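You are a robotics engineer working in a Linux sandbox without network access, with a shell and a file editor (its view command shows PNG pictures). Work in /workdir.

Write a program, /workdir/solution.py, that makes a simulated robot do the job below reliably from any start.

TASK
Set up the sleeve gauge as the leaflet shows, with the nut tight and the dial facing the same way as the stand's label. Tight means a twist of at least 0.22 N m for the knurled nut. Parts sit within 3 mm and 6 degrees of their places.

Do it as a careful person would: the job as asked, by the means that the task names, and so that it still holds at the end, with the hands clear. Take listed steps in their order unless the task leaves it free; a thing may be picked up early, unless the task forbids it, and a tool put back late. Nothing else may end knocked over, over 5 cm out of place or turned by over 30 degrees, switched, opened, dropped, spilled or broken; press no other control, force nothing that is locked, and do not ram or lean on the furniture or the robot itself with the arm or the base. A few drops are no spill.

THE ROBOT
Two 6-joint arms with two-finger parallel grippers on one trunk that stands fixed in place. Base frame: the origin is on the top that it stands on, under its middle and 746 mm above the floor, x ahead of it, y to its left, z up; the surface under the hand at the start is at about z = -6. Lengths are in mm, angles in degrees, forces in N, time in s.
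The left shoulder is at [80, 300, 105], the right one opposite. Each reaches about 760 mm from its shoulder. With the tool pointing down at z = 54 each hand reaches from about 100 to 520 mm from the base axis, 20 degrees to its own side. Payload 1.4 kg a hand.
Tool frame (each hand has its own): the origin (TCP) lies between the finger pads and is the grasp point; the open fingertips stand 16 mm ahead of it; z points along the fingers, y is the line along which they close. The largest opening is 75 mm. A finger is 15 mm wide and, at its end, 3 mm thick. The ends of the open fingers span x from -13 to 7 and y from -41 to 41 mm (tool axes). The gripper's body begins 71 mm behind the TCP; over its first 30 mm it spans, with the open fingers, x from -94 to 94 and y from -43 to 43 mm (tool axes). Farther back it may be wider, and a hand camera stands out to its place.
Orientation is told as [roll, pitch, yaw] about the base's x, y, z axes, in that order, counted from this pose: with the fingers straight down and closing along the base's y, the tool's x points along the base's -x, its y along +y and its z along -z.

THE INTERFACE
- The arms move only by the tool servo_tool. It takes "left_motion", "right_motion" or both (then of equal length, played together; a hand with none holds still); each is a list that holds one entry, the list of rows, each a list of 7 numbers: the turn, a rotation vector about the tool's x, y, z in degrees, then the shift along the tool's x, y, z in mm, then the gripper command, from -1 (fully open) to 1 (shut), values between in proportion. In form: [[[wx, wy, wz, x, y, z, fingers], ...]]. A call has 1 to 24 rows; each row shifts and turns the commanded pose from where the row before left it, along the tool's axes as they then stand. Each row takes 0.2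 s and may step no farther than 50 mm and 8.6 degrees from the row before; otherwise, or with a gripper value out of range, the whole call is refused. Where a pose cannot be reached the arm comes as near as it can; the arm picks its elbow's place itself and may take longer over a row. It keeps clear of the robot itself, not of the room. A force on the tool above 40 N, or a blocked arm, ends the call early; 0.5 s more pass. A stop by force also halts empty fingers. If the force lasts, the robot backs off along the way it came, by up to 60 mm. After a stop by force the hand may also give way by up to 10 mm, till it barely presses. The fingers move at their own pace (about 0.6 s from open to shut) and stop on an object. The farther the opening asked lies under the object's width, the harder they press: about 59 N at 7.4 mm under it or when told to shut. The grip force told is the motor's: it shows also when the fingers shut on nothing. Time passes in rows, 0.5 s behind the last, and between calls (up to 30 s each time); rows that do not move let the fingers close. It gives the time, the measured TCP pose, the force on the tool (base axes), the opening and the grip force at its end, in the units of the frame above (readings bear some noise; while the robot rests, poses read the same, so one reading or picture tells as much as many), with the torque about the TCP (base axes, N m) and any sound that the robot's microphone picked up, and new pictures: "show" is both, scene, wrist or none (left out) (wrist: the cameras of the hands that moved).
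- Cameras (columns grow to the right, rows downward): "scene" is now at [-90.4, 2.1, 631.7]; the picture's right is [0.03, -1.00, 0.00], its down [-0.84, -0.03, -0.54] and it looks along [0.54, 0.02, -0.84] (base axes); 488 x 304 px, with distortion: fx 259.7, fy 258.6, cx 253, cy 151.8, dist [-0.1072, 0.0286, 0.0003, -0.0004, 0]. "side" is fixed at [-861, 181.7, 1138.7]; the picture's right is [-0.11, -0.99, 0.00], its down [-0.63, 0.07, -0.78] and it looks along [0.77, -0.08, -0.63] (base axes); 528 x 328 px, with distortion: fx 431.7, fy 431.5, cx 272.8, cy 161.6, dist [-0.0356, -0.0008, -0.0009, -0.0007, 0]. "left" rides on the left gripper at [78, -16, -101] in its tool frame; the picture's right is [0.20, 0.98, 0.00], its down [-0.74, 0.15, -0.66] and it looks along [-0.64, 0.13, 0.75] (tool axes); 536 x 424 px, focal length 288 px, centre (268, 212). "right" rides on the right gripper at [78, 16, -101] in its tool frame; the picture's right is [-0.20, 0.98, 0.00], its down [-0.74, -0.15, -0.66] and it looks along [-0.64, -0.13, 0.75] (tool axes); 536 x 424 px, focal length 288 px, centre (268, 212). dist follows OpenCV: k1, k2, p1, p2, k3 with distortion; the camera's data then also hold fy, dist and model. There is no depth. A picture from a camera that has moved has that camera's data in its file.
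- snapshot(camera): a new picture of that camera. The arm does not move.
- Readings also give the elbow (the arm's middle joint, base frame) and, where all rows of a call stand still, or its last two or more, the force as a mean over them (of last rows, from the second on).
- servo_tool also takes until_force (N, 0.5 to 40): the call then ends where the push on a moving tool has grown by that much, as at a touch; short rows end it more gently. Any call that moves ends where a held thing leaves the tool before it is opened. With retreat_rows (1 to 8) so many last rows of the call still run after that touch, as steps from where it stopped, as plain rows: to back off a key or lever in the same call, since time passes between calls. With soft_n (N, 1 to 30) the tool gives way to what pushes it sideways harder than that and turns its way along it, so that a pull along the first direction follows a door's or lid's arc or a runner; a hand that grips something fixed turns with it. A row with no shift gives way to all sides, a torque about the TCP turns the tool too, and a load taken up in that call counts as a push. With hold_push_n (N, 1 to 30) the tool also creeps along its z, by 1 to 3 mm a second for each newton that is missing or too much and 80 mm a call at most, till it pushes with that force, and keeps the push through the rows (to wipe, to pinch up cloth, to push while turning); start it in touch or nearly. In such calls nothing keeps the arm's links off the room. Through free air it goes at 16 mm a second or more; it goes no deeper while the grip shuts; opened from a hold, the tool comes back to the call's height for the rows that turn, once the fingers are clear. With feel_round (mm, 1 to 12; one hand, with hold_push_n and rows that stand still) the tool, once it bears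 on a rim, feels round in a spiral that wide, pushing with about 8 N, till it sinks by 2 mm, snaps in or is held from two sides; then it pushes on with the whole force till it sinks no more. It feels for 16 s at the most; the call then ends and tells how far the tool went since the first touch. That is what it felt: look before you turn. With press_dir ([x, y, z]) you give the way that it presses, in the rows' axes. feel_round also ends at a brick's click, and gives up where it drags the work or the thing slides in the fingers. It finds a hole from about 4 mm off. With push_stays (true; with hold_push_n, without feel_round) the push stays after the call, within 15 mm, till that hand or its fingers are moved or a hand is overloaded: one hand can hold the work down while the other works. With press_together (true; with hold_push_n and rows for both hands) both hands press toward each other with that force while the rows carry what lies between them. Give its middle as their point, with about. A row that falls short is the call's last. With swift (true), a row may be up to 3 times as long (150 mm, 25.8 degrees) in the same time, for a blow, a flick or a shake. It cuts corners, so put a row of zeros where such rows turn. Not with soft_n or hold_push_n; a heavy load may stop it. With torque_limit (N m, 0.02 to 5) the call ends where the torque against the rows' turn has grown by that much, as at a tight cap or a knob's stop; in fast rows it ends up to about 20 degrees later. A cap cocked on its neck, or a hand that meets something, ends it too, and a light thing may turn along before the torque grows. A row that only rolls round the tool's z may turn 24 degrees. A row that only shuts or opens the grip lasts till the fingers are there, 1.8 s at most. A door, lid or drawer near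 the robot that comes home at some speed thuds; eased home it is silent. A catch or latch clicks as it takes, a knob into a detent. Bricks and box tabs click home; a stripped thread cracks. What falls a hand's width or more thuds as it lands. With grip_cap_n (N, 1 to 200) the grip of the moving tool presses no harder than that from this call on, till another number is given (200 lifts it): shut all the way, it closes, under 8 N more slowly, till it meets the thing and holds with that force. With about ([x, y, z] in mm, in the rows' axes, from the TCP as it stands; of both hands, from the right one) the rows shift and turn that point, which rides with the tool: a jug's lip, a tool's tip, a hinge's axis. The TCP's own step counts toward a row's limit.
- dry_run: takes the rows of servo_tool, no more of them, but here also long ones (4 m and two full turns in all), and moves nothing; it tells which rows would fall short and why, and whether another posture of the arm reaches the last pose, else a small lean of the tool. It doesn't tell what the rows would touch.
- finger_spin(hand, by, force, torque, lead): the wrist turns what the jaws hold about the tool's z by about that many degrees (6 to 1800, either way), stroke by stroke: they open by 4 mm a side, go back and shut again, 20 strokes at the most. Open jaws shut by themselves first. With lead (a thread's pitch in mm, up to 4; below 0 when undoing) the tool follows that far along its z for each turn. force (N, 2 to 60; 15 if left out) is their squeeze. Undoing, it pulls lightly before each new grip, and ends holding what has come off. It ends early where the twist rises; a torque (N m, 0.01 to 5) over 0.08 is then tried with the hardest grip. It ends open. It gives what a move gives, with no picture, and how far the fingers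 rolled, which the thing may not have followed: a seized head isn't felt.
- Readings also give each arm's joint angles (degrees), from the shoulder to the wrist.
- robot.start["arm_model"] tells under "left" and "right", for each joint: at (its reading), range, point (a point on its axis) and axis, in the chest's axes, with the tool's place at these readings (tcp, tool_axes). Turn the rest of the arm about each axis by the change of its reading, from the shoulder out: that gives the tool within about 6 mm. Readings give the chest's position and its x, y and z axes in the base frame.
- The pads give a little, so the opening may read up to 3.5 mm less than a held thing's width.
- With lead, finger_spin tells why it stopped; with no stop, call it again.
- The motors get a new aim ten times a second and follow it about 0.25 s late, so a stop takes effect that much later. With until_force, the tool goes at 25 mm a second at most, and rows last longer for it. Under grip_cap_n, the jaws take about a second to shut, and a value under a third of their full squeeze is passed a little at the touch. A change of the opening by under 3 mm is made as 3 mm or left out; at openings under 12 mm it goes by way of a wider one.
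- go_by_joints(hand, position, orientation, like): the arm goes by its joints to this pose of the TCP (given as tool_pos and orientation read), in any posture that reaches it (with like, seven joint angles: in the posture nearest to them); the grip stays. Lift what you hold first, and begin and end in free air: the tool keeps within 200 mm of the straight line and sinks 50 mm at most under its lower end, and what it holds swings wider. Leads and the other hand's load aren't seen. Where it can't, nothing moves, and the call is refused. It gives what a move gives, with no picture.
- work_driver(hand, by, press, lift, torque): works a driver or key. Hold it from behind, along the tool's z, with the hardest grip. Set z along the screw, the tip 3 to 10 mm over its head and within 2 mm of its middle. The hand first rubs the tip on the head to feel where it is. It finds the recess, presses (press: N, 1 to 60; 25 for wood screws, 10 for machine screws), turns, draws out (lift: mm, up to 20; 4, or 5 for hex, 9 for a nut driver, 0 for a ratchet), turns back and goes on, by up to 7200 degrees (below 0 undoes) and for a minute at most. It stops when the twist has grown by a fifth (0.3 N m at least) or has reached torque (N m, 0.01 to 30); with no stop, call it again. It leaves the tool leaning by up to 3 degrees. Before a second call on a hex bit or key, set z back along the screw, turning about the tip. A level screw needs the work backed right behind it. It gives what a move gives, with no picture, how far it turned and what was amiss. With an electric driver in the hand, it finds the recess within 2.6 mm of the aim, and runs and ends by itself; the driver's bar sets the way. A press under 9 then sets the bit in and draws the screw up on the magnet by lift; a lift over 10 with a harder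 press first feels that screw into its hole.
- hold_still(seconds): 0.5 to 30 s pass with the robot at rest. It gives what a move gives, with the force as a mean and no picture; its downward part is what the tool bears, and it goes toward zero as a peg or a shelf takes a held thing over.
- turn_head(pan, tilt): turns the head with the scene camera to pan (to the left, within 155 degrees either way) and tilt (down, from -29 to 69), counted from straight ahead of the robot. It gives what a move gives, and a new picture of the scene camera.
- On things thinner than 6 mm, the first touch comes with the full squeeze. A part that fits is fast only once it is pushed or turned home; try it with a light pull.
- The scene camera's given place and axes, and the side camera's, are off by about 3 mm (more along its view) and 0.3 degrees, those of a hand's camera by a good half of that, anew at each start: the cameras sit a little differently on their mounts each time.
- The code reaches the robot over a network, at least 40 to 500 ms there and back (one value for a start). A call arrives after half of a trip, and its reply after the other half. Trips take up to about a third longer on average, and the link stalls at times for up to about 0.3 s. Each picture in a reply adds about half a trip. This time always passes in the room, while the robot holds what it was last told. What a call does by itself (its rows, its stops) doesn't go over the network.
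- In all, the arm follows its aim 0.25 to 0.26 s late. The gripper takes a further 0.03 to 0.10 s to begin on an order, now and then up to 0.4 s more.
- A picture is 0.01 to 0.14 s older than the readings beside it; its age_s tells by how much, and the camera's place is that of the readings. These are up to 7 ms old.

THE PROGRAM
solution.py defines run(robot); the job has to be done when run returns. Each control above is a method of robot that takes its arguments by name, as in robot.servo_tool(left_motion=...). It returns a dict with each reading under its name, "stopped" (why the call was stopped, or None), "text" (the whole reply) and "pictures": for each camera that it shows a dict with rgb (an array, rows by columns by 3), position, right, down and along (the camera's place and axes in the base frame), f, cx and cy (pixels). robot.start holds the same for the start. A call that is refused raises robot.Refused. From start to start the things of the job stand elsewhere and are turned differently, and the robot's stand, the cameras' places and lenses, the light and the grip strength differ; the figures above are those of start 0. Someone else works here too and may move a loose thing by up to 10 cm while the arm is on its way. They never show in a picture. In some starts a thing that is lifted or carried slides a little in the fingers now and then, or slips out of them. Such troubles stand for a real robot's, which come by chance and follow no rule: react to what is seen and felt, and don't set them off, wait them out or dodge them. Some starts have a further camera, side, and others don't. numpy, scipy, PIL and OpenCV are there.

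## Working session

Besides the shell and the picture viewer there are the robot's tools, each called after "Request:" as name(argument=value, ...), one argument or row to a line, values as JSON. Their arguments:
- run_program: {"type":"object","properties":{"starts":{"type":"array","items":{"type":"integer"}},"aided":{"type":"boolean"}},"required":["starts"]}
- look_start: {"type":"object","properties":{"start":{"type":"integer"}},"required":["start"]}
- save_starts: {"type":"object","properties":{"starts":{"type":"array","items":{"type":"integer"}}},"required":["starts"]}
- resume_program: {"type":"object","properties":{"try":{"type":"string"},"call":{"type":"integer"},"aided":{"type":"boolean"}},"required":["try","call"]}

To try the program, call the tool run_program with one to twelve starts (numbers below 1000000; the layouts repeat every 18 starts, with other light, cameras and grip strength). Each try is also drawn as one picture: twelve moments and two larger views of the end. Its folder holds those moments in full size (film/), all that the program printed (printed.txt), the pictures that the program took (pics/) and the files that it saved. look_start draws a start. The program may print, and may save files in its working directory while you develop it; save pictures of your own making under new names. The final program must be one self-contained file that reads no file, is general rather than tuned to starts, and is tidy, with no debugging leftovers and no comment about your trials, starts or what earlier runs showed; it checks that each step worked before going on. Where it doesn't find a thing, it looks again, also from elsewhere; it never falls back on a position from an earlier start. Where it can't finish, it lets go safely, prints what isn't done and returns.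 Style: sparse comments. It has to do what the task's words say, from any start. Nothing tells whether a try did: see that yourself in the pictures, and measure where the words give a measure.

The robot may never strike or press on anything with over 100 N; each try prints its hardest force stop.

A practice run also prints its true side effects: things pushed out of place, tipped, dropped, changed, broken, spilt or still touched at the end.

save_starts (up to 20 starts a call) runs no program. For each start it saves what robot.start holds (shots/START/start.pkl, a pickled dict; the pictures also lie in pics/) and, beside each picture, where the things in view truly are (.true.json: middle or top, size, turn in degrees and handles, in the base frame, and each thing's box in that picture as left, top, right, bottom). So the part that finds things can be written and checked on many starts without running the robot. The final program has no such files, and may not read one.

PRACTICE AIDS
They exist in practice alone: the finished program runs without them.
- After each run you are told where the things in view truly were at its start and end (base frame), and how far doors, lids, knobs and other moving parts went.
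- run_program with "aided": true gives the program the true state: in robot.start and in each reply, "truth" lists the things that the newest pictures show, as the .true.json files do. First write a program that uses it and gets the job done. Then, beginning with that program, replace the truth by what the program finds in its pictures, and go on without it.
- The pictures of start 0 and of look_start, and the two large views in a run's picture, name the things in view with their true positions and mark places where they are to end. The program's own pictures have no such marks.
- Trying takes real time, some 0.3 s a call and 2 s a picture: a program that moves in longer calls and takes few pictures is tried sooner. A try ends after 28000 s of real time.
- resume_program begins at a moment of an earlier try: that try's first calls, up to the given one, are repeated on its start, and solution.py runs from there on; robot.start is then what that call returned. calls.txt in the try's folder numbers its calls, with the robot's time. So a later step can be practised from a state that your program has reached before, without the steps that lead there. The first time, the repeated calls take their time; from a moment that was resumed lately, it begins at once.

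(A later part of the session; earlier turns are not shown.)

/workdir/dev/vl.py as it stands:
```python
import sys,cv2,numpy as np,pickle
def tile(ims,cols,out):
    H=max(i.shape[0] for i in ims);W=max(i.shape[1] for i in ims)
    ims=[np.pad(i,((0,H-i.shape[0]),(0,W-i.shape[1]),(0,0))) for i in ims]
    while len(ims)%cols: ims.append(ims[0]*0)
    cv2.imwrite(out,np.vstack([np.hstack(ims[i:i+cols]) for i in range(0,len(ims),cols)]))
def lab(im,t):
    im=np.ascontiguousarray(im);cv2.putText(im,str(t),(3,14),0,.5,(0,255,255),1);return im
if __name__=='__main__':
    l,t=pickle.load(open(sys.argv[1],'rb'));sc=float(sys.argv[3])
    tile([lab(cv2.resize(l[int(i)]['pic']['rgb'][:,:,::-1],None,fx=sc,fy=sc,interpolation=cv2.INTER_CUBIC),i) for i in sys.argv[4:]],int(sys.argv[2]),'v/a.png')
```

View /workdir/runs/041_start319/film.png

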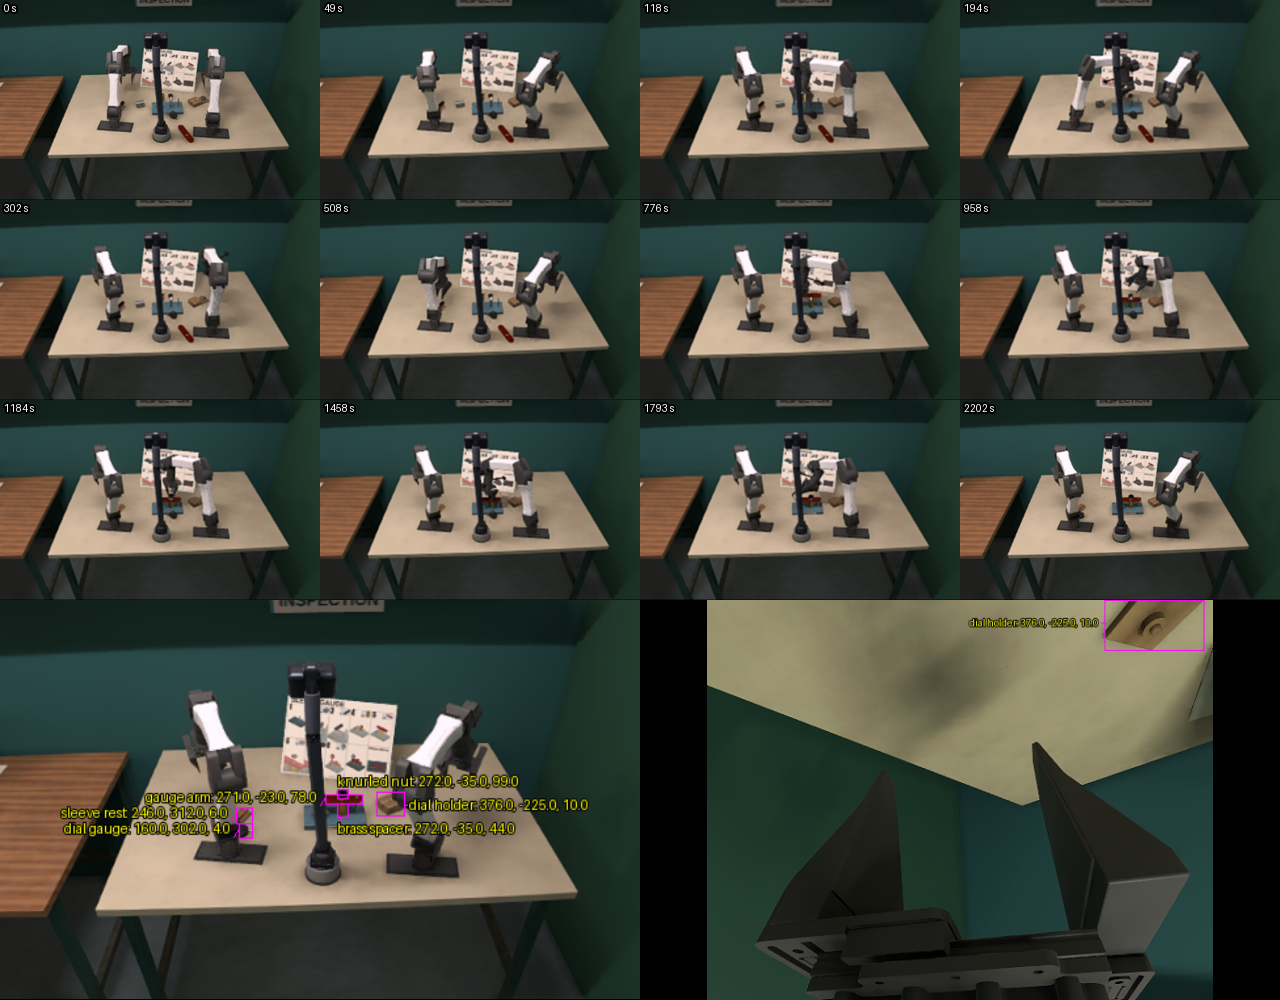

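View /workdir/runs/041_start323/film.png

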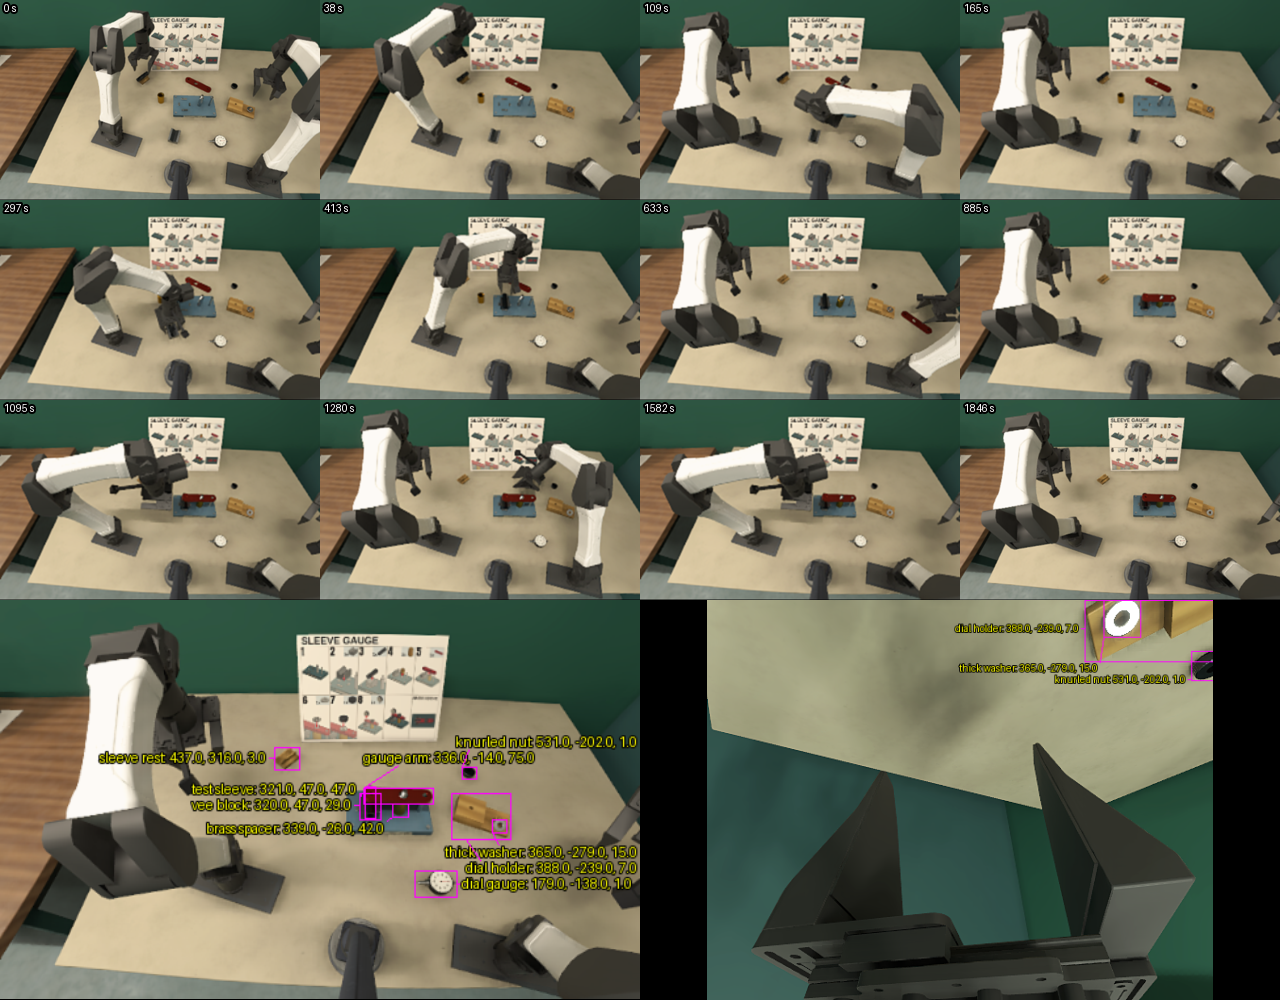

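```bash
cd /workdir; ls runs/041_start319 runs/041_start319/pics | head -30; ls runs/041_start319/pics | wc -l; tail -5 runs/041_start319/calls.txt | cut -c1-600; cat dev/rp.py dev/rs dev/b dev/x_log.py dev/x_replay.py
```

```text
runs/041_start319:
calls.txt
film
film.png
pics
printed.txt
solution.py

runs/041_start319/pics:
000_left.json
000_left.png
000_right.json
000_right.png
000_scene.json
000_scene.png
009_left.json
009_left.png
013_left.json
013_left.png
016_left.json
016_left.png
022_left.json
022_left.png
025_left.json
025_left.png
029_left.json
029_left.png
033_left.json
033_left.png
042_right.json
328
1267 2193.2 s go_by_joints
1268 2193.6 s dry_run
1269 2197.3 s servo_tool
1270 2201.0 s servo_tool
1271 2202.0 s go_by_joints
"offline replay helper: job=replay(run,ncalls) runs the run's own solution.py"
import sys,glob,os
def replay(run,n,src=None,patch=''):
    r=glob.glob('/workdir/runs/'+run)[0];G={};os.makedirs('/tmp/rp%d'%os.getpid(),exist_ok=True);os.chdir('/tmp/rp%d'%os.getpid())
    code=open(src or r+'/solution.py').read().split('import glob as _g')[0]
    exec(compile(code+open('/workdir/dev/x_replay.py').read()+patch,'sol','exec'),G)
    class Done(BaseException): pass
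    class Live:
        Refused=type('Refused',(Exception,),{})
        def __getattr__(s,k): raise Done
    init=G['Scene'].__init__
    def I(s,robot): G['job']=s;init(s,robot)
    G['Scene'].__init__=I
    R=G['_Replay'](run,n,Live());R.n=min(n,len(R.log));G['R']=R
    try: G['run'](R)
    except Done: pass
    G['notes']=open('notes.txt').read();os.chdir('/workdir');return G
#!/bin/bash
# rs RUN CALL [methods kept from the run's own program during the replay]: builds a solution.py for resume_program
cd /workdir; dev/b; cat dev/x_replay.py >> solution.py
cat >> solution.py <<F
def run(robot):
    import ast,textwrap
    R=_Replay('$1',$2,robot);old=open('/workdir/runs/$1/solution.py').read()
    for c in [n for n in ast.parse(old).body if isinstance(n,ast.ClassDef)]:
        for m in [m for m in c.body if isinstance(m,ast.FunctionDef) and m.name in '$3'.split(',')]:
            L={};exec(ast.unparse(m),globals(),L);C=globals()[c.name]
            setattr(C,m.name,(lambda o,n:lambda *a,**k:(o if R.i<R.n else n)(*a,**k))(L[m.name],getattr(C,m.name)))
    try: _main(_Rec(R))
    except Exception: note(traceback.format_exc());print(traceback.format_exc()[-300:])
    pickle.dump((_LOG,R.start,_FITS),open('log.pkl','wb'))
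F
cat /workdir/src/*.py /workdir/dev/x_log.py ${1:+/workdir/dev/$1.py} > /workdir/solution.py
import pickle,time,traceback
np.set_printoptions(precision=1,suppress=True,linewidth=200)
_N=open('notes.txt','w');_LOG=[];_FITS={};_pics=[0]
def note(*a): print(f'[{len(_LOG)}/{_pics[0]}]',*a,file=_N,flush=True)
class _Rec:
    def __init__(s,r): s.r=r;s.start=r.start;s.Refused=r.Refused
    def __getattr__(s,n):
        def f(**k):
            rep=getattr(s.r,n)(**k);c=dict(rep)
            if rep.get('pictures'): _pics[0]+=1;c['pictures']={h:{a:b for a,b in p.items() if a!='rgb'} for h,p in rep['pictures'].items()}
            _LOG.append((n,k,c))
            if rep.get('stopped'): note('STOP',rep['stopped'])
            if n!='dry_run' and 'short' in rep.get('text',''): note('SHORT',[l for l in rep['text'].split('\n') if 'short' in l])
            return rep
        return f
_fi=Fit.__init__
def _init(s,views,shape,guess,spread,others=(),*a,**k):
    _fi(s,views,shape,guess,spread,others,*a,**k)
    for v in views:
        if hasattr(v,'n'):
            d=_FITS.setdefault(v.n,{})
            if s.score>d.get(id(shape),(0,))[0]: d[id(shape)]=(s.score,v.trace(shape,s.T,others)[1].astype(np.float32))
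Fit.__init__=_init
_hv=HandView.__init__
def _hinit(s,arm): _hv(s,arm);s.n=_pics[0]
HandView.__init__=_hinit
_main=globals().get('run')
def run(robot):
    t=time.process_time()
    try: (globals().get('trial') or _main)(_Rec(robot))
    except Exception: note(traceback.format_exc());print(traceback.format_exc()[-300:])
    note('cpu',round(time.process_time()-t))
    pickle.dump((_LOG,robot.start,_FITS),open('log.pkl','wb'))
def fine(*a): note('~',*a)
import builtins as _b
def print(*a,**k):
    if k or not str(a[0]).startswith('Setback'): _b.print(*a,**k)
import glob as _g
class _Replay:
    def __init__(s,run,n,live=None):
        r=_g.glob('/workdir/runs/'+run)[0];s.log,s.start,_=pickle.load(open(r+'/log.pkl','rb'));s.n=n;s.i=0;s.live=live
        s.Refused=live.Refused if live else type('Refused',(Exception,),{})
        s.P=iter([f for f in sorted(_g.glob(r+'/pics/*.png'),key=lambda f:int(f.split('/')[-1].split('_')[0])) if '/000_' not in f])
    def __getattr__(s,name):
        def f(**k):
            if s.i>=s.n: return getattr(s.live,name)(**k)
            n,kk,rep=s.log[s.i];s.i+=1
            assert n==name and set(k)==set(kk),('replay differs',s.i)
            for p in (rep.get('pictures') or {}).values(): p['rgb']=cv2.imread(next(s.P))[:,:,::-1]
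            return rep
        return f
```

```bash
cd /workdir && dev/b && python -c "import solution"; rm -f notes.txt; ls runs/041_start323/pics/*.png | wc -l;  ls runs/041_start319/pics/*.png | wc -l; ls runs/041_start319/pics/*.png | tail -70 | tr '\n' ' ' | sed 's/runs.041_start319.pics.//g'
```

```text
223
164
187_right.png 196_left.png 200_left.png 203_left.png 206_left.png 211_left.png 215_left.png 219_left.png 222_left.png 225_left.png 234_left.png 236_left.png 245_left.png 252_left.png 263_left.png 269_left.png 272_left.png 276_left.png 285_left.png 287_left.png 295_left.png 301_left.png 316_left.png 321_left.png 325_left.png 329_left.png 340_right.png 343_right.png 351_right.png 357_right.png 403_right.png 408_right.png 409_right.png 414_right.png 417_right.png 420_right.png 428_right.png 430_right.png 444_right.png 457_right.png 501_right.png 506_right.png 509_right.png 513_right.png 522_right.png 525_right.png 536_right.png 548_right.png 578_right.png 583_right.png 586_right.png 590_right.png 594_right.png 602_right.png 604_right.png 620_right.png 632_right.png 921_right.png 926_right.png 927_right.png 931_right.png 934_right.png 939_right.png 942_right.png 945_right.png 949_right.png 957_right.png 959_right.png 969_right.png 982_right.png 
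```

Request:
run_program(
  starts=[319,323,337,341],
  aided=true,
)

```text
start 319: the program ran to its end; ended at 1732 s after 956 calls; force stops 0; side effects: none; picture: runs/042_start319/film.png
truly, at the start (base frame, mm): vee block middle [290.0, 181.0, 10.0], turned -156.0 degrees; test sleeve middle [246.0, 312.0, 24.0], turned -109.0 degrees; brass spacer middle [371.0, 36.0, 22.0], turned 19.0 degrees; gauge arm middle [34.0, -144.0, 1.0], turned -149.0 degrees; thick washer middle [402.0, -257.0, 20.0], turned -52.0 degrees; dial gauge middle [181.0, -50.0, 17.0], turned 64.0 degrees; knurled nut middle [421.0, -19.0, 4.0], turned -22.0 degrees; dial holder middle [377.0, -225.0, 10.0], turned -52.0 degrees; sleeve rest middle [246.0, 312.0, 6.0], turned -109.0 degrees; leaflet middle [610.0, 7.0, 128.0], turned -97.0 degrees
truly, at the end (base frame, mm): vee block middle [262.0, 40.0, 32.0], turned -82.0 degrees; test sleeve middle [262.0, 40.0, 50.0], turned -82.0 degrees; brass spacer middle [273.0, -35.0, 44.0], turned 4.0 degrees; gauge arm middle [271.0, -22.0, 78.0], turned -82.0 degrees; thick washer middle [273.0, -34.0, 87.0], turned 94.0 degrees; dial gauge middle [262.0, 40.0, 107.0], turned -82.0 degrees; knurled nut middle [272.0, -35.0, 99.0], turned 28.0 degrees; sleeve rest middle [246.0, 312.0, 6.0], turned -109.0 degrees; dial holder middle [377.0, -225.0, 10.0], turned -52.0 degrees
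The gauge is set up.

start 323: the program ran to its end; ended at 1327 s after 829 calls; force stops 0; side effects: none; picture: runs/042_start323/film.png
truly, at the start (base frame, mm): vee block middle [148.0, 54.0, 7.0], turned 90.0 degrees; test sleeve middle [437.0, 317.0, 21.0], turned -115.0 degrees; brass spacer middle [322.0, 170.0, 20.0], turned -165.0 degrees; gauge arm middle [486.0, 2.0, -2.0], turned 72.0 degrees; thick washer middle [382.0, -280.0, 17.0], turned -97.0 degrees; dial gauge middle [179.0, -138.0, 1.0], turned -165.0 degrees; knurled nut middle [531.0, -202.0, 1.0], turned -36.0 degrees; sleeve rest middle [437.0, 317.0, 3.0], turned -115.0 degrees; dial holder middle [387.0, -240.0, 7.0], turned -97.0 degrees; leaflet middle [669.0, 126.0, 125.0], turned -73.0 degrees
truly, at the end (base frame, mm): vee block middle [320.0, 47.0, 29.0], turned 104.0 degrees; test sleeve middle [321.0, 48.0, 47.0], turned -76.0 degrees; brass spacer middle [339.0, -26.0, 42.0], turned 177.0 degrees; gauge arm middle [336.0, -13.0, 75.0], turned -76.0 degrees; thick washer middle [339.0, -25.0, 84.0], turned -63.0 degrees; dial gauge middle [321.0, 47.0, 105.0], turned -77.0 degrees; knurled nut middle [338.0, -26.0, 96.0], turned 24.0 degrees; sleeve rest middle [438.0, 317.0, 3.0], turned -115.0 degrees; dial holder middle [387.0, -240.0, 7.0], turned -97.0 degrees
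The gauge is set up.

start 337: the program ran to its end; ended at 1578 s after 1027 calls; force stops 0; side effects: none; picture: runs/042_start337/film.png
truly, at the start (base frame, mm): vee block middle [290.0, 181.0, 12.0], turned -156.0 degrees; test sleeve middle [246.0, 312.0, 25.0], turned -109.0 degrees; brass spacer middle [371.0, 36.0, 24.0], turned 19.0 degrees; gauge arm middle [34.0, -144.0, 3.0], turned -149.0 degrees; thick washer middle [402.0, -257.0, 22.0], turned -52.0 degrees; dial gauge middle [181.0, -50.0, 19.0], turned 64.0 degrees; knurled nut middle [421.0, -19.0, 6.0], turned -22.0 degrees; dial holder middle [377.0, -225.0, 12.0], turned -52.0 degrees; sleeve rest middle [246.0, 312.0, 8.0], turned -109.0 degrees; leaflet middle [610.0, 7.0, 129.0], turned -97.0 degrees
truly, at the end (base frame, mm): vee block middle [262.0, 39.0, 34.0], turned -81.0 degrees; test sleeve middle [262.0, 39.0, 51.0], turned -81.0 degrees; brass spacer middle [273.0, -35.0, 46.0], turned 104.0 degrees; gauge arm middle [271.0, -22.0, 80.0], turned -82.0 degrees; thick washer middle [273.0, -35.0, 89.0], turned 91.0 degrees; dial gauge middle [262.0, 40.0, 109.0], turned -82.0 degrees; knurled nut middle [272.0, -35.0, 101.0], turned 26.0 degrees; sleeve rest middle [246.0, 312.0, 8.0], turned -109.0 degrees; dial holder middle [376.0, -225.0, 12.0], turned -52.0 degrees
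The gauge is set up.

start 341: the program ran to its end; ended at 1212 s after 818 calls; force stops 0; side effects: none; picture: runs/042_start341/film.png
truly, at the start (base frame, mm): vee block middle [148.0, 54.0, 14.0], turned 90.0 degrees; test sleeve middle [437.0, 317.0, 28.0], turned -115.0 degrees; brass spacer middle [322.0, 170.0, 27.0], turned -165.0 degrees; gauge arm middle [486.0, 2.0, 5.0], turned 72.0 degrees; thick washer middle [382.0, -280.0, 24.0], turned -97.0 degrees; dial gauge middle [179.0, -138.0, 8.0], turned -165.0 degrees; knurled nut middle [531.0, -202.0, 8.0], turned -36.0 degrees; sleeve rest middle [437.0, 317.0, 10.0], turned -115.0 degrees; dial holder middle [387.0, -240.0, 14.0], turned -97.0 degrees; leaflet middle [669.0, 126.0, 132.0], turned -73.0 degrees
truly, at the end (base frame, mm): vee block middle [320.0, 47.0, 36.0], turned 104.0 degrees; test sleeve middle [320.0, 47.0, 54.0], turned -76.0 degrees; brass spacer middle [338.0, -25.0, 49.0], turned 155.0 degrees; gauge arm middle [335.0, -14.0, 82.0], turned -75.0 degrees; dial gauge middle [319.0, 46.0, 112.0], turned -75.0 degrees; knurled nut middle [338.0, -26.0, 103.0], turned 39.0 degrees; sleeve rest middle [437.0, 316.0, 10.0], turned -115.0 degrees; dial holder middle [387.0, -240.0, 14.0], turned -98.0 degrees
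The gauge is set up.
```

```bash
cd /workdir && dev/s 042; dev/n 042_start319 | grep -v '~' | awk '/== dial/{p=1} p' | cut -c1-170 | head -60; dev/n 042_start319 | grep -v '~' | grep -E " dial " | head -30 | cut -c1-150; ls runs/041_start319/pics/*.png | sed 's/.*\///; s/.png//' | sort -n | tr '\n' ' '
```

```text
319 a |vee:Lb |sle:L |spa:R |gau:R |was:R |nut:R(180,t6.0) |dia:aRsL [956/123] cpu162
323  |vee:L |sle:L |spa:L |gau:Ls!52!RsR |was:R |nut:R(155,t24.0) |dia:R [829/93] cpu74
337 a |vee:L |sle:L |spa:R!67!aLs!72!aLsR |gau:R |was:R |nut:R(180,t6.0) |dia:aRsL [1027/136] cpu180
341  |vee:L |sle:L |spa:L |gau:RsR |was:R |nut:R(145,t18.0) |dia:R [818/89] cpu73
319 [595/98] pull 140 1.3;323 [306/52] fingers did not close on the gauge arm;323 [521/80] pull 110 1.3;337 [321/67] right slip;337 [355/72] left slip;337 [665/111] pull 140 1.3;341 [507/76] pull 120 1.0;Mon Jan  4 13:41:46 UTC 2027
[802/100] == dial
[807/102] sight stand 0.78 n264 [0 -0.1 -0.1 0.2 0.4 0.6] 
[807/102] sight stand 0.72 n325 [0.1 -0.1 0.1 0.2 0.3 0.3] 
[807/102] seated gauge arm 0.75 n442 [-0.3 0.3 0.5 0.1] 0.84 [0.6 -5.1 -0.3 0.5 0.5 0.3]
[818/105] askew dial [176.3 -57.1 26.2] [0.9 -0.4 -0.] 0.643731954617699 0.6957806122034728
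[825/107] votes dial [0 0 1.4 2.]
[825/107] plan dial right grasp 192 site 232 cost 14.8 pick 1.2 put 1.8
[833/108] sight dial 0.73 n193 [-0.1 -1.1 -1.4 0.9 0.2 -0.7] 
[835/109] sight dial 0.70 n201 [0.1 -0.1 0.5 -0.4 0.1 -0.2] 
[839/109] grasp miss [-0.5 0.7 0.2 0.2 0.7 0.6] tilt 26.0
[840/109] width 17.5
[846/110] hold dial 0.90 n111 [-0.4 -0.2 0 0.1 -0.6 -0.9]
[846/110] sight gauge arm 0.85 n37 [0 0 0.1 0.4 -0.9 0.] 
[846/110] off [-1.1 -1.2 0 -0.6 -4.2 7.5]
[858/111] hold dial 0.93 n112 [-0.1 -0.2 0.1 0.2 -0.1 -0.3]
[858/111] sight gauge arm 0.86 n31 [0 0 0 -0.2 0.3 0.] 
[858/111] off [-0.5 0.5 0.5 -0.1 0.1 5.1]
[872/111] lowered dial -0.1 [0 0.1 -0.1] tilt 38.0
[895/115] votes dial [0 0 2 2.]
[895/115] plan dial left grasp 198 site 1 cost 4.8 pick 0.4 put 0.4
[903/116] sight dial 0.70 n197 [-0.1 0.1 0.4 0.4 -0.3 -0.3] 
[905/117] sight dial 0.75 n219 [-0.1 0.1 0.2 0.4 -0.8 -0.3] 
[908/117] grasp miss [0.7 0.2 0.3 0.7 -0.2 -0.3] tilt 17.0
[909/117] width 17.5
[914/118] hold dial 0.68 n144 [0 0 -0.2 0.3 -0.3 0.2]
[914/118] sight gauge arm 0.80 n146 [0 0 0.1 -1.2 0.4 -0.1] 
[914/118] off [0.1 -0.3 0.5 0.8 -0.2 9.5]
[919/119] hold dial 0.64 n147 [0.1 0 -0.1 0 0 -0.]
[919/119] sight gauge arm 0.80 n134 [0 0 0.1 0.4 0.6 -0.1] 
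[919/119] off [0.3 0.2 0.5 -0.2 -0.7 3.9]
[935/119] lowered dial 0.1 [0.2 0.4 0.1] tilt 17.0
[945/121] sight gauge arm 0.80 n131 [0 0 -0.2 -0.4 0.3 -0.1] 
[945/121] sight gauge arm 0.85 n98 [0.1 0.1 0.2 0.4 -0.8 2.3] 
[945/121] seated dial 0.65 n402 [-0.6 -0.3 0.1 0.1] 0.66 [-0.2 0.3 -0.5 -0.3 0 0.3]
[951/123] votes dial [0 0 2 2.]
[956/123] cpu 162
[181/45] askew dial [176.1 -56.4 27.] [0.9 -0.4 0.] 0.5637560779833215 0.6272013004296599
[191/47] votes dial [0 0 2 1.6]
[818/105] askew dial [176.3 -57.1 26.2] [0.9 -0.4 -0.] 0.643731954617699 0.6957806122034728
[825/107] votes dial [0 0 1.4 2.]
[825/107] plan dial right grasp 192 site 232 cost 14.8 pick 1.2 put 1.8
[833/108] sight dial 0.73 n193 [-0.1 -1.1 -1.4 0.9 0.2 -0.7] 
[835/109] sight dial 0.70 n201 [0.1 -0.1 0.5 -0.4 0.1 -0.2] 
[846/110] hold dial 0.90 n111 [-0.4 -0.2 0 0.1 -0.6 -0.9]
[858/111] hold dial 0.93 n112 [-0.1 -0.2 0.1 0.2 -0.1 -0.3]
[872/111] lowered dial -0.1 [0 0.1 -0.1] tilt 38.0
[895/115] votes dial [0 0 2 2.]
[895/115] plan dial left grasp 198 site 1 cost 4.8 pick 0.4 put 0.4
[903/116] sight dial 0.70 n197 [-0.1 0.1 0.4 0.4 -0.3 -0.3] 
[905/117] sight dial 0.75 n219 [-0.1 0.1 0.2 0.4 -0.8 -0.3] 
[914/118] hold dial 0.68 n144 [0 0 -0.2 0.3 -0.3 0.2]
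[919/119] hold dial 0.64 n147 [0.1 0 -0.1 0 0 -0.]
[935/119] lowered dial 0.1 [0.2 0.4 0.1] tilt 17.0
[945/121] seated dial 0.65 n402 [-0.6 -0.3 0.1 0.1] 0.66 [-0.2 0.3 -0.5 -0.3 0 0.3]
[951/123] votes dial [0 0 2 2.]
000_left 000_right 000_scene 009_left 013_left 016_left 022_left 025_left 029_left 033_left 042_right 046_right 049_right 055_right 058_right 062_right 066_right 072_right 081_left 090_right 093_right 098_right 107_left 110_left 115_left 118_left 127_right 134_left 137_left 141_left 145_left 149_left 152_left 155_left 163_right 166_right 169_right 174_right 177_right 181_right 184_right 187_right 196_left 200_left 203_left 206_left 211_left 215_left 219_left 222_left 225_left 234_left 236_left 245_left 252_left 263_left 269_left 272_left 276_left 285_left 287_left 295_left 301_left 316_left 321_left 325_left 329_left 340_right 343_right 351_right 357_right 403_right 408_right 409_right 414_right 417_right 420_right 428_right 430_right 444_right 457_right 501_right 506_right 509_right 513_right 522_right 525_right 536_right 548_right 578_right 583_right 586_right 590_right 594_right 602_right 604_right 620_right 632_right 921_right 926_right 927_right 931_right 934_right 939_right 942_right 945_right 949_right 957_right 959_right 969_right 982_right 1012_right 1025_right 1057_right 1070_right 1102_right 1115_right 1151_right 1154_right 1157_right 1163_left 1170_left 1173_left 1176_left 1180_left 1183_left 1186_left 1189_left 1196_right 1199_right 1202_right 1206_right 1209_right 1212_right 1215_right 1218_right 1227_left 1235_right 1238_right 1241_right 1246_right 1249_right 1252_right 1257_right 1260_right 1263_right 1268_right 1271_right 1274_right 1280_right 1283_right 1286_right 1291_right 1294_right 1297_right 1302_right 1305_right 1308_right 1313_right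 1316_right 1319_right 1324_right 1327_right 1330_right 
```

```bash
cd /workdir && cat dev/tile.py | head -20; cd runs/041_start319/pics && python ../../../dev/tile.py /workdir/v/a.png 5 0.55 0 921_right.png 926_right.png 927_right.png 931_right.png 934_right.png 939_right.png 942_right.png 945_right.png 949_right.png 957_right.png 959_right.png 969_right.png 982_right.png 1012_right.png 1025_right.png 1057_right.png 1070_right.png 1102_right.png 1115_right.png 1151_right.png; sed -n '860,1100p' ../calls.txt | awk '{printf "%s:%s:%s ", $1,$2,substr($4,1,1)}' | cut -c1-2500
```

```text
import sys,cv2,numpy as np,os
# tile.py out cols scale rot files...
out,cols,sc,rot=sys.argv[1],int(sys.argv[2]),float(sys.argv[3]),int(sys.argv[4])
ims=[]
for f in sys.argv[5:]:
    im=cv2.imread(f)
    if rot: im=im[::-1,::-1]
    im=cv2.resize(im,None,fx=sc,fy=sc,interpolation=cv2.INTER_CUBIC if sc>1 else cv2.INTER_AREA)
    cv2.putText(im,'/'.join(f.replace('/pics','').split('/')[-2:])[:-4],(3,14),0,.45,(0,255,255),1)
    ims.append(im)
H=max(i.shape[0] for i in ims);W=max(i.shape[1] for i in ims)
ims=[np.pad(i,((0,H-i.shape[0]),(0,W-i.shape[1]),(0,0))) for i in ims]
while len(ims)%cols: ims.append(ims[0]*0)
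cv2.imwrite(out,np.vstack([np.hstack(ims[i:i+cols]) for i in range(0,len(ims),cols)]))
860:1503.9:s 861:1504.9:s 862:1506.0:d 863:1510.0:s 864:1514.1:s 865:1515.8:s 866:1516.8:s 867:1518.8:s 868:1519.8:d 869:1523.9:s 870:1528.0:s 871:1529.0:s 872:1530.8:d 873:1533.4:s 874:1534.5:s 875:1535.3:d 876:1539.0:s 877:1542.7:s 878:1543.7:s 879:1545.7:d 880:1548.2:s 881:1549.2:s 882:1579.8:d 883:1581.8:s 884:1582.9:s 885:1583.9:d 886:1588.5:s 887:1592.9:s 888:1594.0:s 889:1599.2:s 890:1599.7:d 891:1600.0:d 892:1600.5:d 893:1600.8:d 894:1601.3:d 895:1606.2:s 896:1607.2:s 897:1609.2:s 898:1610.2:s 899:1611.9:s 900:1613.4:s 901:1615.1:s 902:1615.4:d 903:1617.7:s 904:1618.1:d 905:1621.8:s 906:1625.5:s 907:1626.5:s 908:1630.2:s 909:1631.9:s 910:1633.2:s 911:1634.2:s 912:1635.5:s 913:1636.6:s 914:1637.7:s 915:1639.0:s 916:1640.0:s 917:1641.1:s 918:1642.1:s 919:1643.2:s 920:1644.2:s 921:1645.9:s 922:1647.0:s 923:1648.0:s 924:1649.1:s 925:1650.2:s 926:1651.3:s 927:1652.4:s 928:1653.4:s 929:1654.5:s 930:1655.6:s 931:1656.6:s 932:1657.8:s 933:1658.8:s 934:1660.1:s 935:1661.4:s 936:1663.0:s 937:1664.8:s 938:1666.1:s 939:1667.6:s 940:1668.9:s 941:1669.9:s 942:1671.7:s 943:1673.1:s 944:1674.2:s 945:1675.2:s 946:1676.5:s 947:1677.8:s 948:1679.1:s 949:1680.8:s 950:1681.9:s 951:1683.8:s 952:1684.8:s 953:1686.3:s 954:1687.5:s 955:1688.6:s 956:1689.7:s 957:1690.8:s 958:1691.9:s 959:1693.0:s 960:1694.0:s 961:1695.1:s 962:1696.2:s 963:1697.2:s 964:1699.0:s 965:1700.5:s 966:1701.9:s 967:1703.0:s 968:1704.3:s 969:1705.3:s 970:1706.4:s 971:1707.5:s 972:1708.5:s 973:1709.6:s 974:1710.7:s 975:1711.7:s 976:1713.4:s 977:1714.9:s 978:1716.0:s 979:1717.2:s 980:1718.5:s 981:1720.0:s 982:1721.4:s 983:1722.7:s 984:1724.1:s 985:1725.2:s 986:1726.2:s 987:1727.5:s 988:1728.8:s 989:1730.0:s 990:1731.3:s 991:1732.8:s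 992:1734.3:s 993:1736.0:s 994:1737.1:s 995:1738.8:s 996:1740.3:s 997:1741.4:s 998:1742.7:s 999:1744.0:s 1000:1745.1:s 1001:1746.2:s 1002:1747.3:s 1003:1748.5:s 1004:1749.8:s 1005:1751.1:s 1006:1752.6:s 1007:1753.7:s 1008:1755.4:s 1009:1756.7:s 1010:1757.8:s 1011:1758.8:s 1012:1760.1:s 1013:1761.6:s 1014:1762.9:s 1015:1764.2:s 1016:1765.5:s 1017:1767.0:s 1018:1768.5:s 1019:1769.8:s 1020:1771.0:s 1021:1772.5:s 1022:1774.4:s 1023:1775.9:s 1024:1777.0:s 1025:1778.0:s 1026:1779.5:s 1027:1781.0:s 1028:1782.7:s 1029:1784.2:s 1030:1785.4:s 1031:1786.7:s 1032:1788.0:s 1033:1789.4:s 1034:1790.8:s 1035:1792.1:s 1036:1793.4:s 1037:1795.0:s 1038:1796.1:s 1039:1798.0:s 1040:1799.5:s 1041:1801.0:s 1042:1802.4:s 1043:1803.7:s 1044:1804.9:s 1045:1806.0:s 1046:1807.1:s 1047:1808.2:s 1048:180
```

View /workdir/v/a.png

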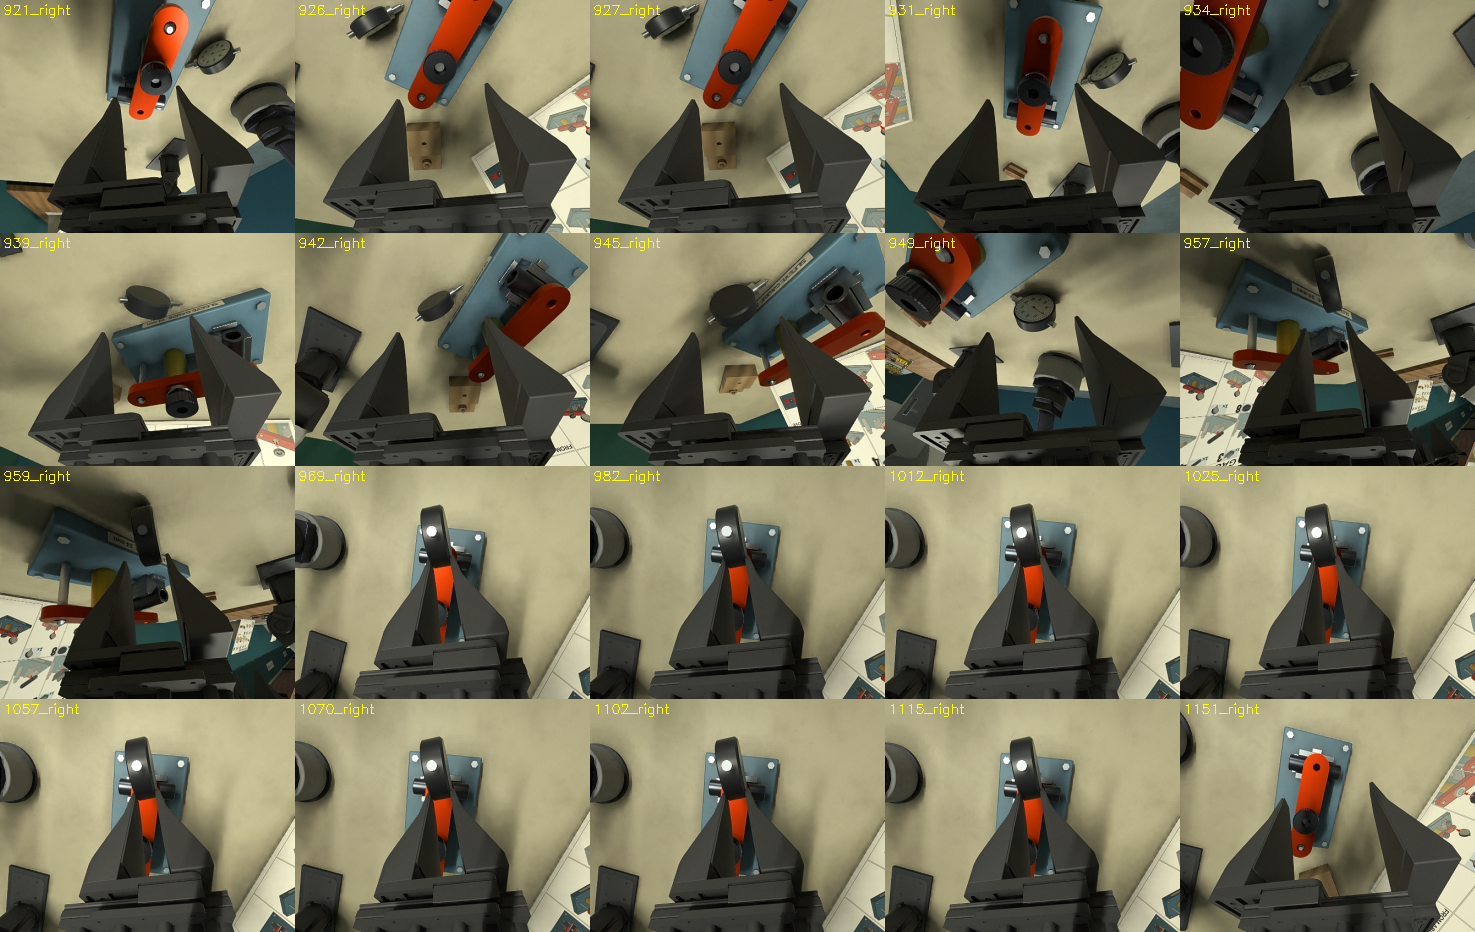

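```bash
cd /workdir && cat dev/lib.py; cat dev/pv.py; cat runs/041_start319/pics/969_right.json; cd runs/041_start319/pics && python - <<'E'
import cv2,numpy as np
ims=[cv2.resize(cv2.imread(f'{n}_right.png')[50:300,170:380],None,fx=2.2,fy=2.2,interpolation=cv2.INTER_CUBIC) for n in (969,982,1012,1025,1057,1115)]
cv2.imwrite('/workdir/v/a.png',np.vstack([np.hstack(ims[:3]),np.hstack(ims[3:])]))
E
```

```text
import sys,pickle,glob,time,os
sys.path[:0]=['/workdir/dev']
for _f in sorted(glob.glob('/workdir/src/*.py')): exec(compile(open(_f).read(),_f,'exec'))
from vl import tile,lab
np.set_printoptions(precision=2,suppress=True,linewidth=170)
def campose(p): return pose(np.array([p['right'],p['down'],p['along']]).T,p['position'])
def load(r): return pickle.load(open(f'/workdir/runs/{r}/log.pkl','rb'))
def gn(res,p,n=6,c=3):
    p=np.array(p,float)
    for it in range(n):
        r=res(p)
        if it<3: J=np.array([(res(p+1e-3*e)-r)*1e3 for e in np.eye(len(p))]).T
        w=1/np.sqrt(1+(r/c)**2) if it>1 else np.ones(len(r))
        p=p-np.linalg.solve(J.T@(J*w[:,None]),J.T@(w*r))
    r=res(p);return p,(c*c*(np.sqrt(1+(r/c)**2)-1)).sum()
"pv.py run cols scale [crop x0,y0,x1,y1] n...  -> v/a.png with fit overlays"
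import sys,glob,cv2,pickle,numpy as np
sys.path[:0]=['/workdir/dev']
from vl import tile,lab
r=glob.glob(f'/workdir/runs/{sys.argv[1]}')[0];cols=int(sys.argv[2]);sc=float(sys.argv[3])
F=pickle.load(open(r+'/log.pkl','rb'))[2];P=[f for f in sorted(glob.glob(r+'/pics/*.png'),key=lambda f:int(f.split('/')[-1].split('_')[0])) if '/000_' not in f]
ims=[];c=(0,0,536,424);ov=True
for a in sys.argv[4:]:
    if a=='raw': ov=not ov;continue
    if ',' in a: c=tuple(map(int,a.split(',')));continue
    im=cv2.resize(cv2.imread(P[int(a)-1])[c[1]:c[3],c[0]:c[2]],None,fx=sc,fy=sc,interpolation=cv2.INTER_CUBIC if sc>1 else cv2.INTER_AREA)
    for k,(s,uv) in enumerate(F.get(int(a),{}).values() if ov else []):
        for u in ((uv-c[:2]+.5)*sc-.5).round().astype(int):
            if 0<=u[0]<im.shape[1] and 0<=u[1]<im.shape[0]: im[u[1],u[0]]=[(0,255,0),(255,0,255),(0,255,255),(255,255,0)][k%4]
    ims.append(lab(im,a))
tile(ims,cols,'/workdir/v/a.png')
{"position": [309.1, 28.3, 300.6], "right": [0.9574, 0.2099, -0.1981], "down": [0.2289, -0.9703, 0.0781], "along": [-0.1758, -0.1201, -0.977], "f": 288.5, "cx": 268.0, "cy": 212.0, "age_s": 0.047}
```

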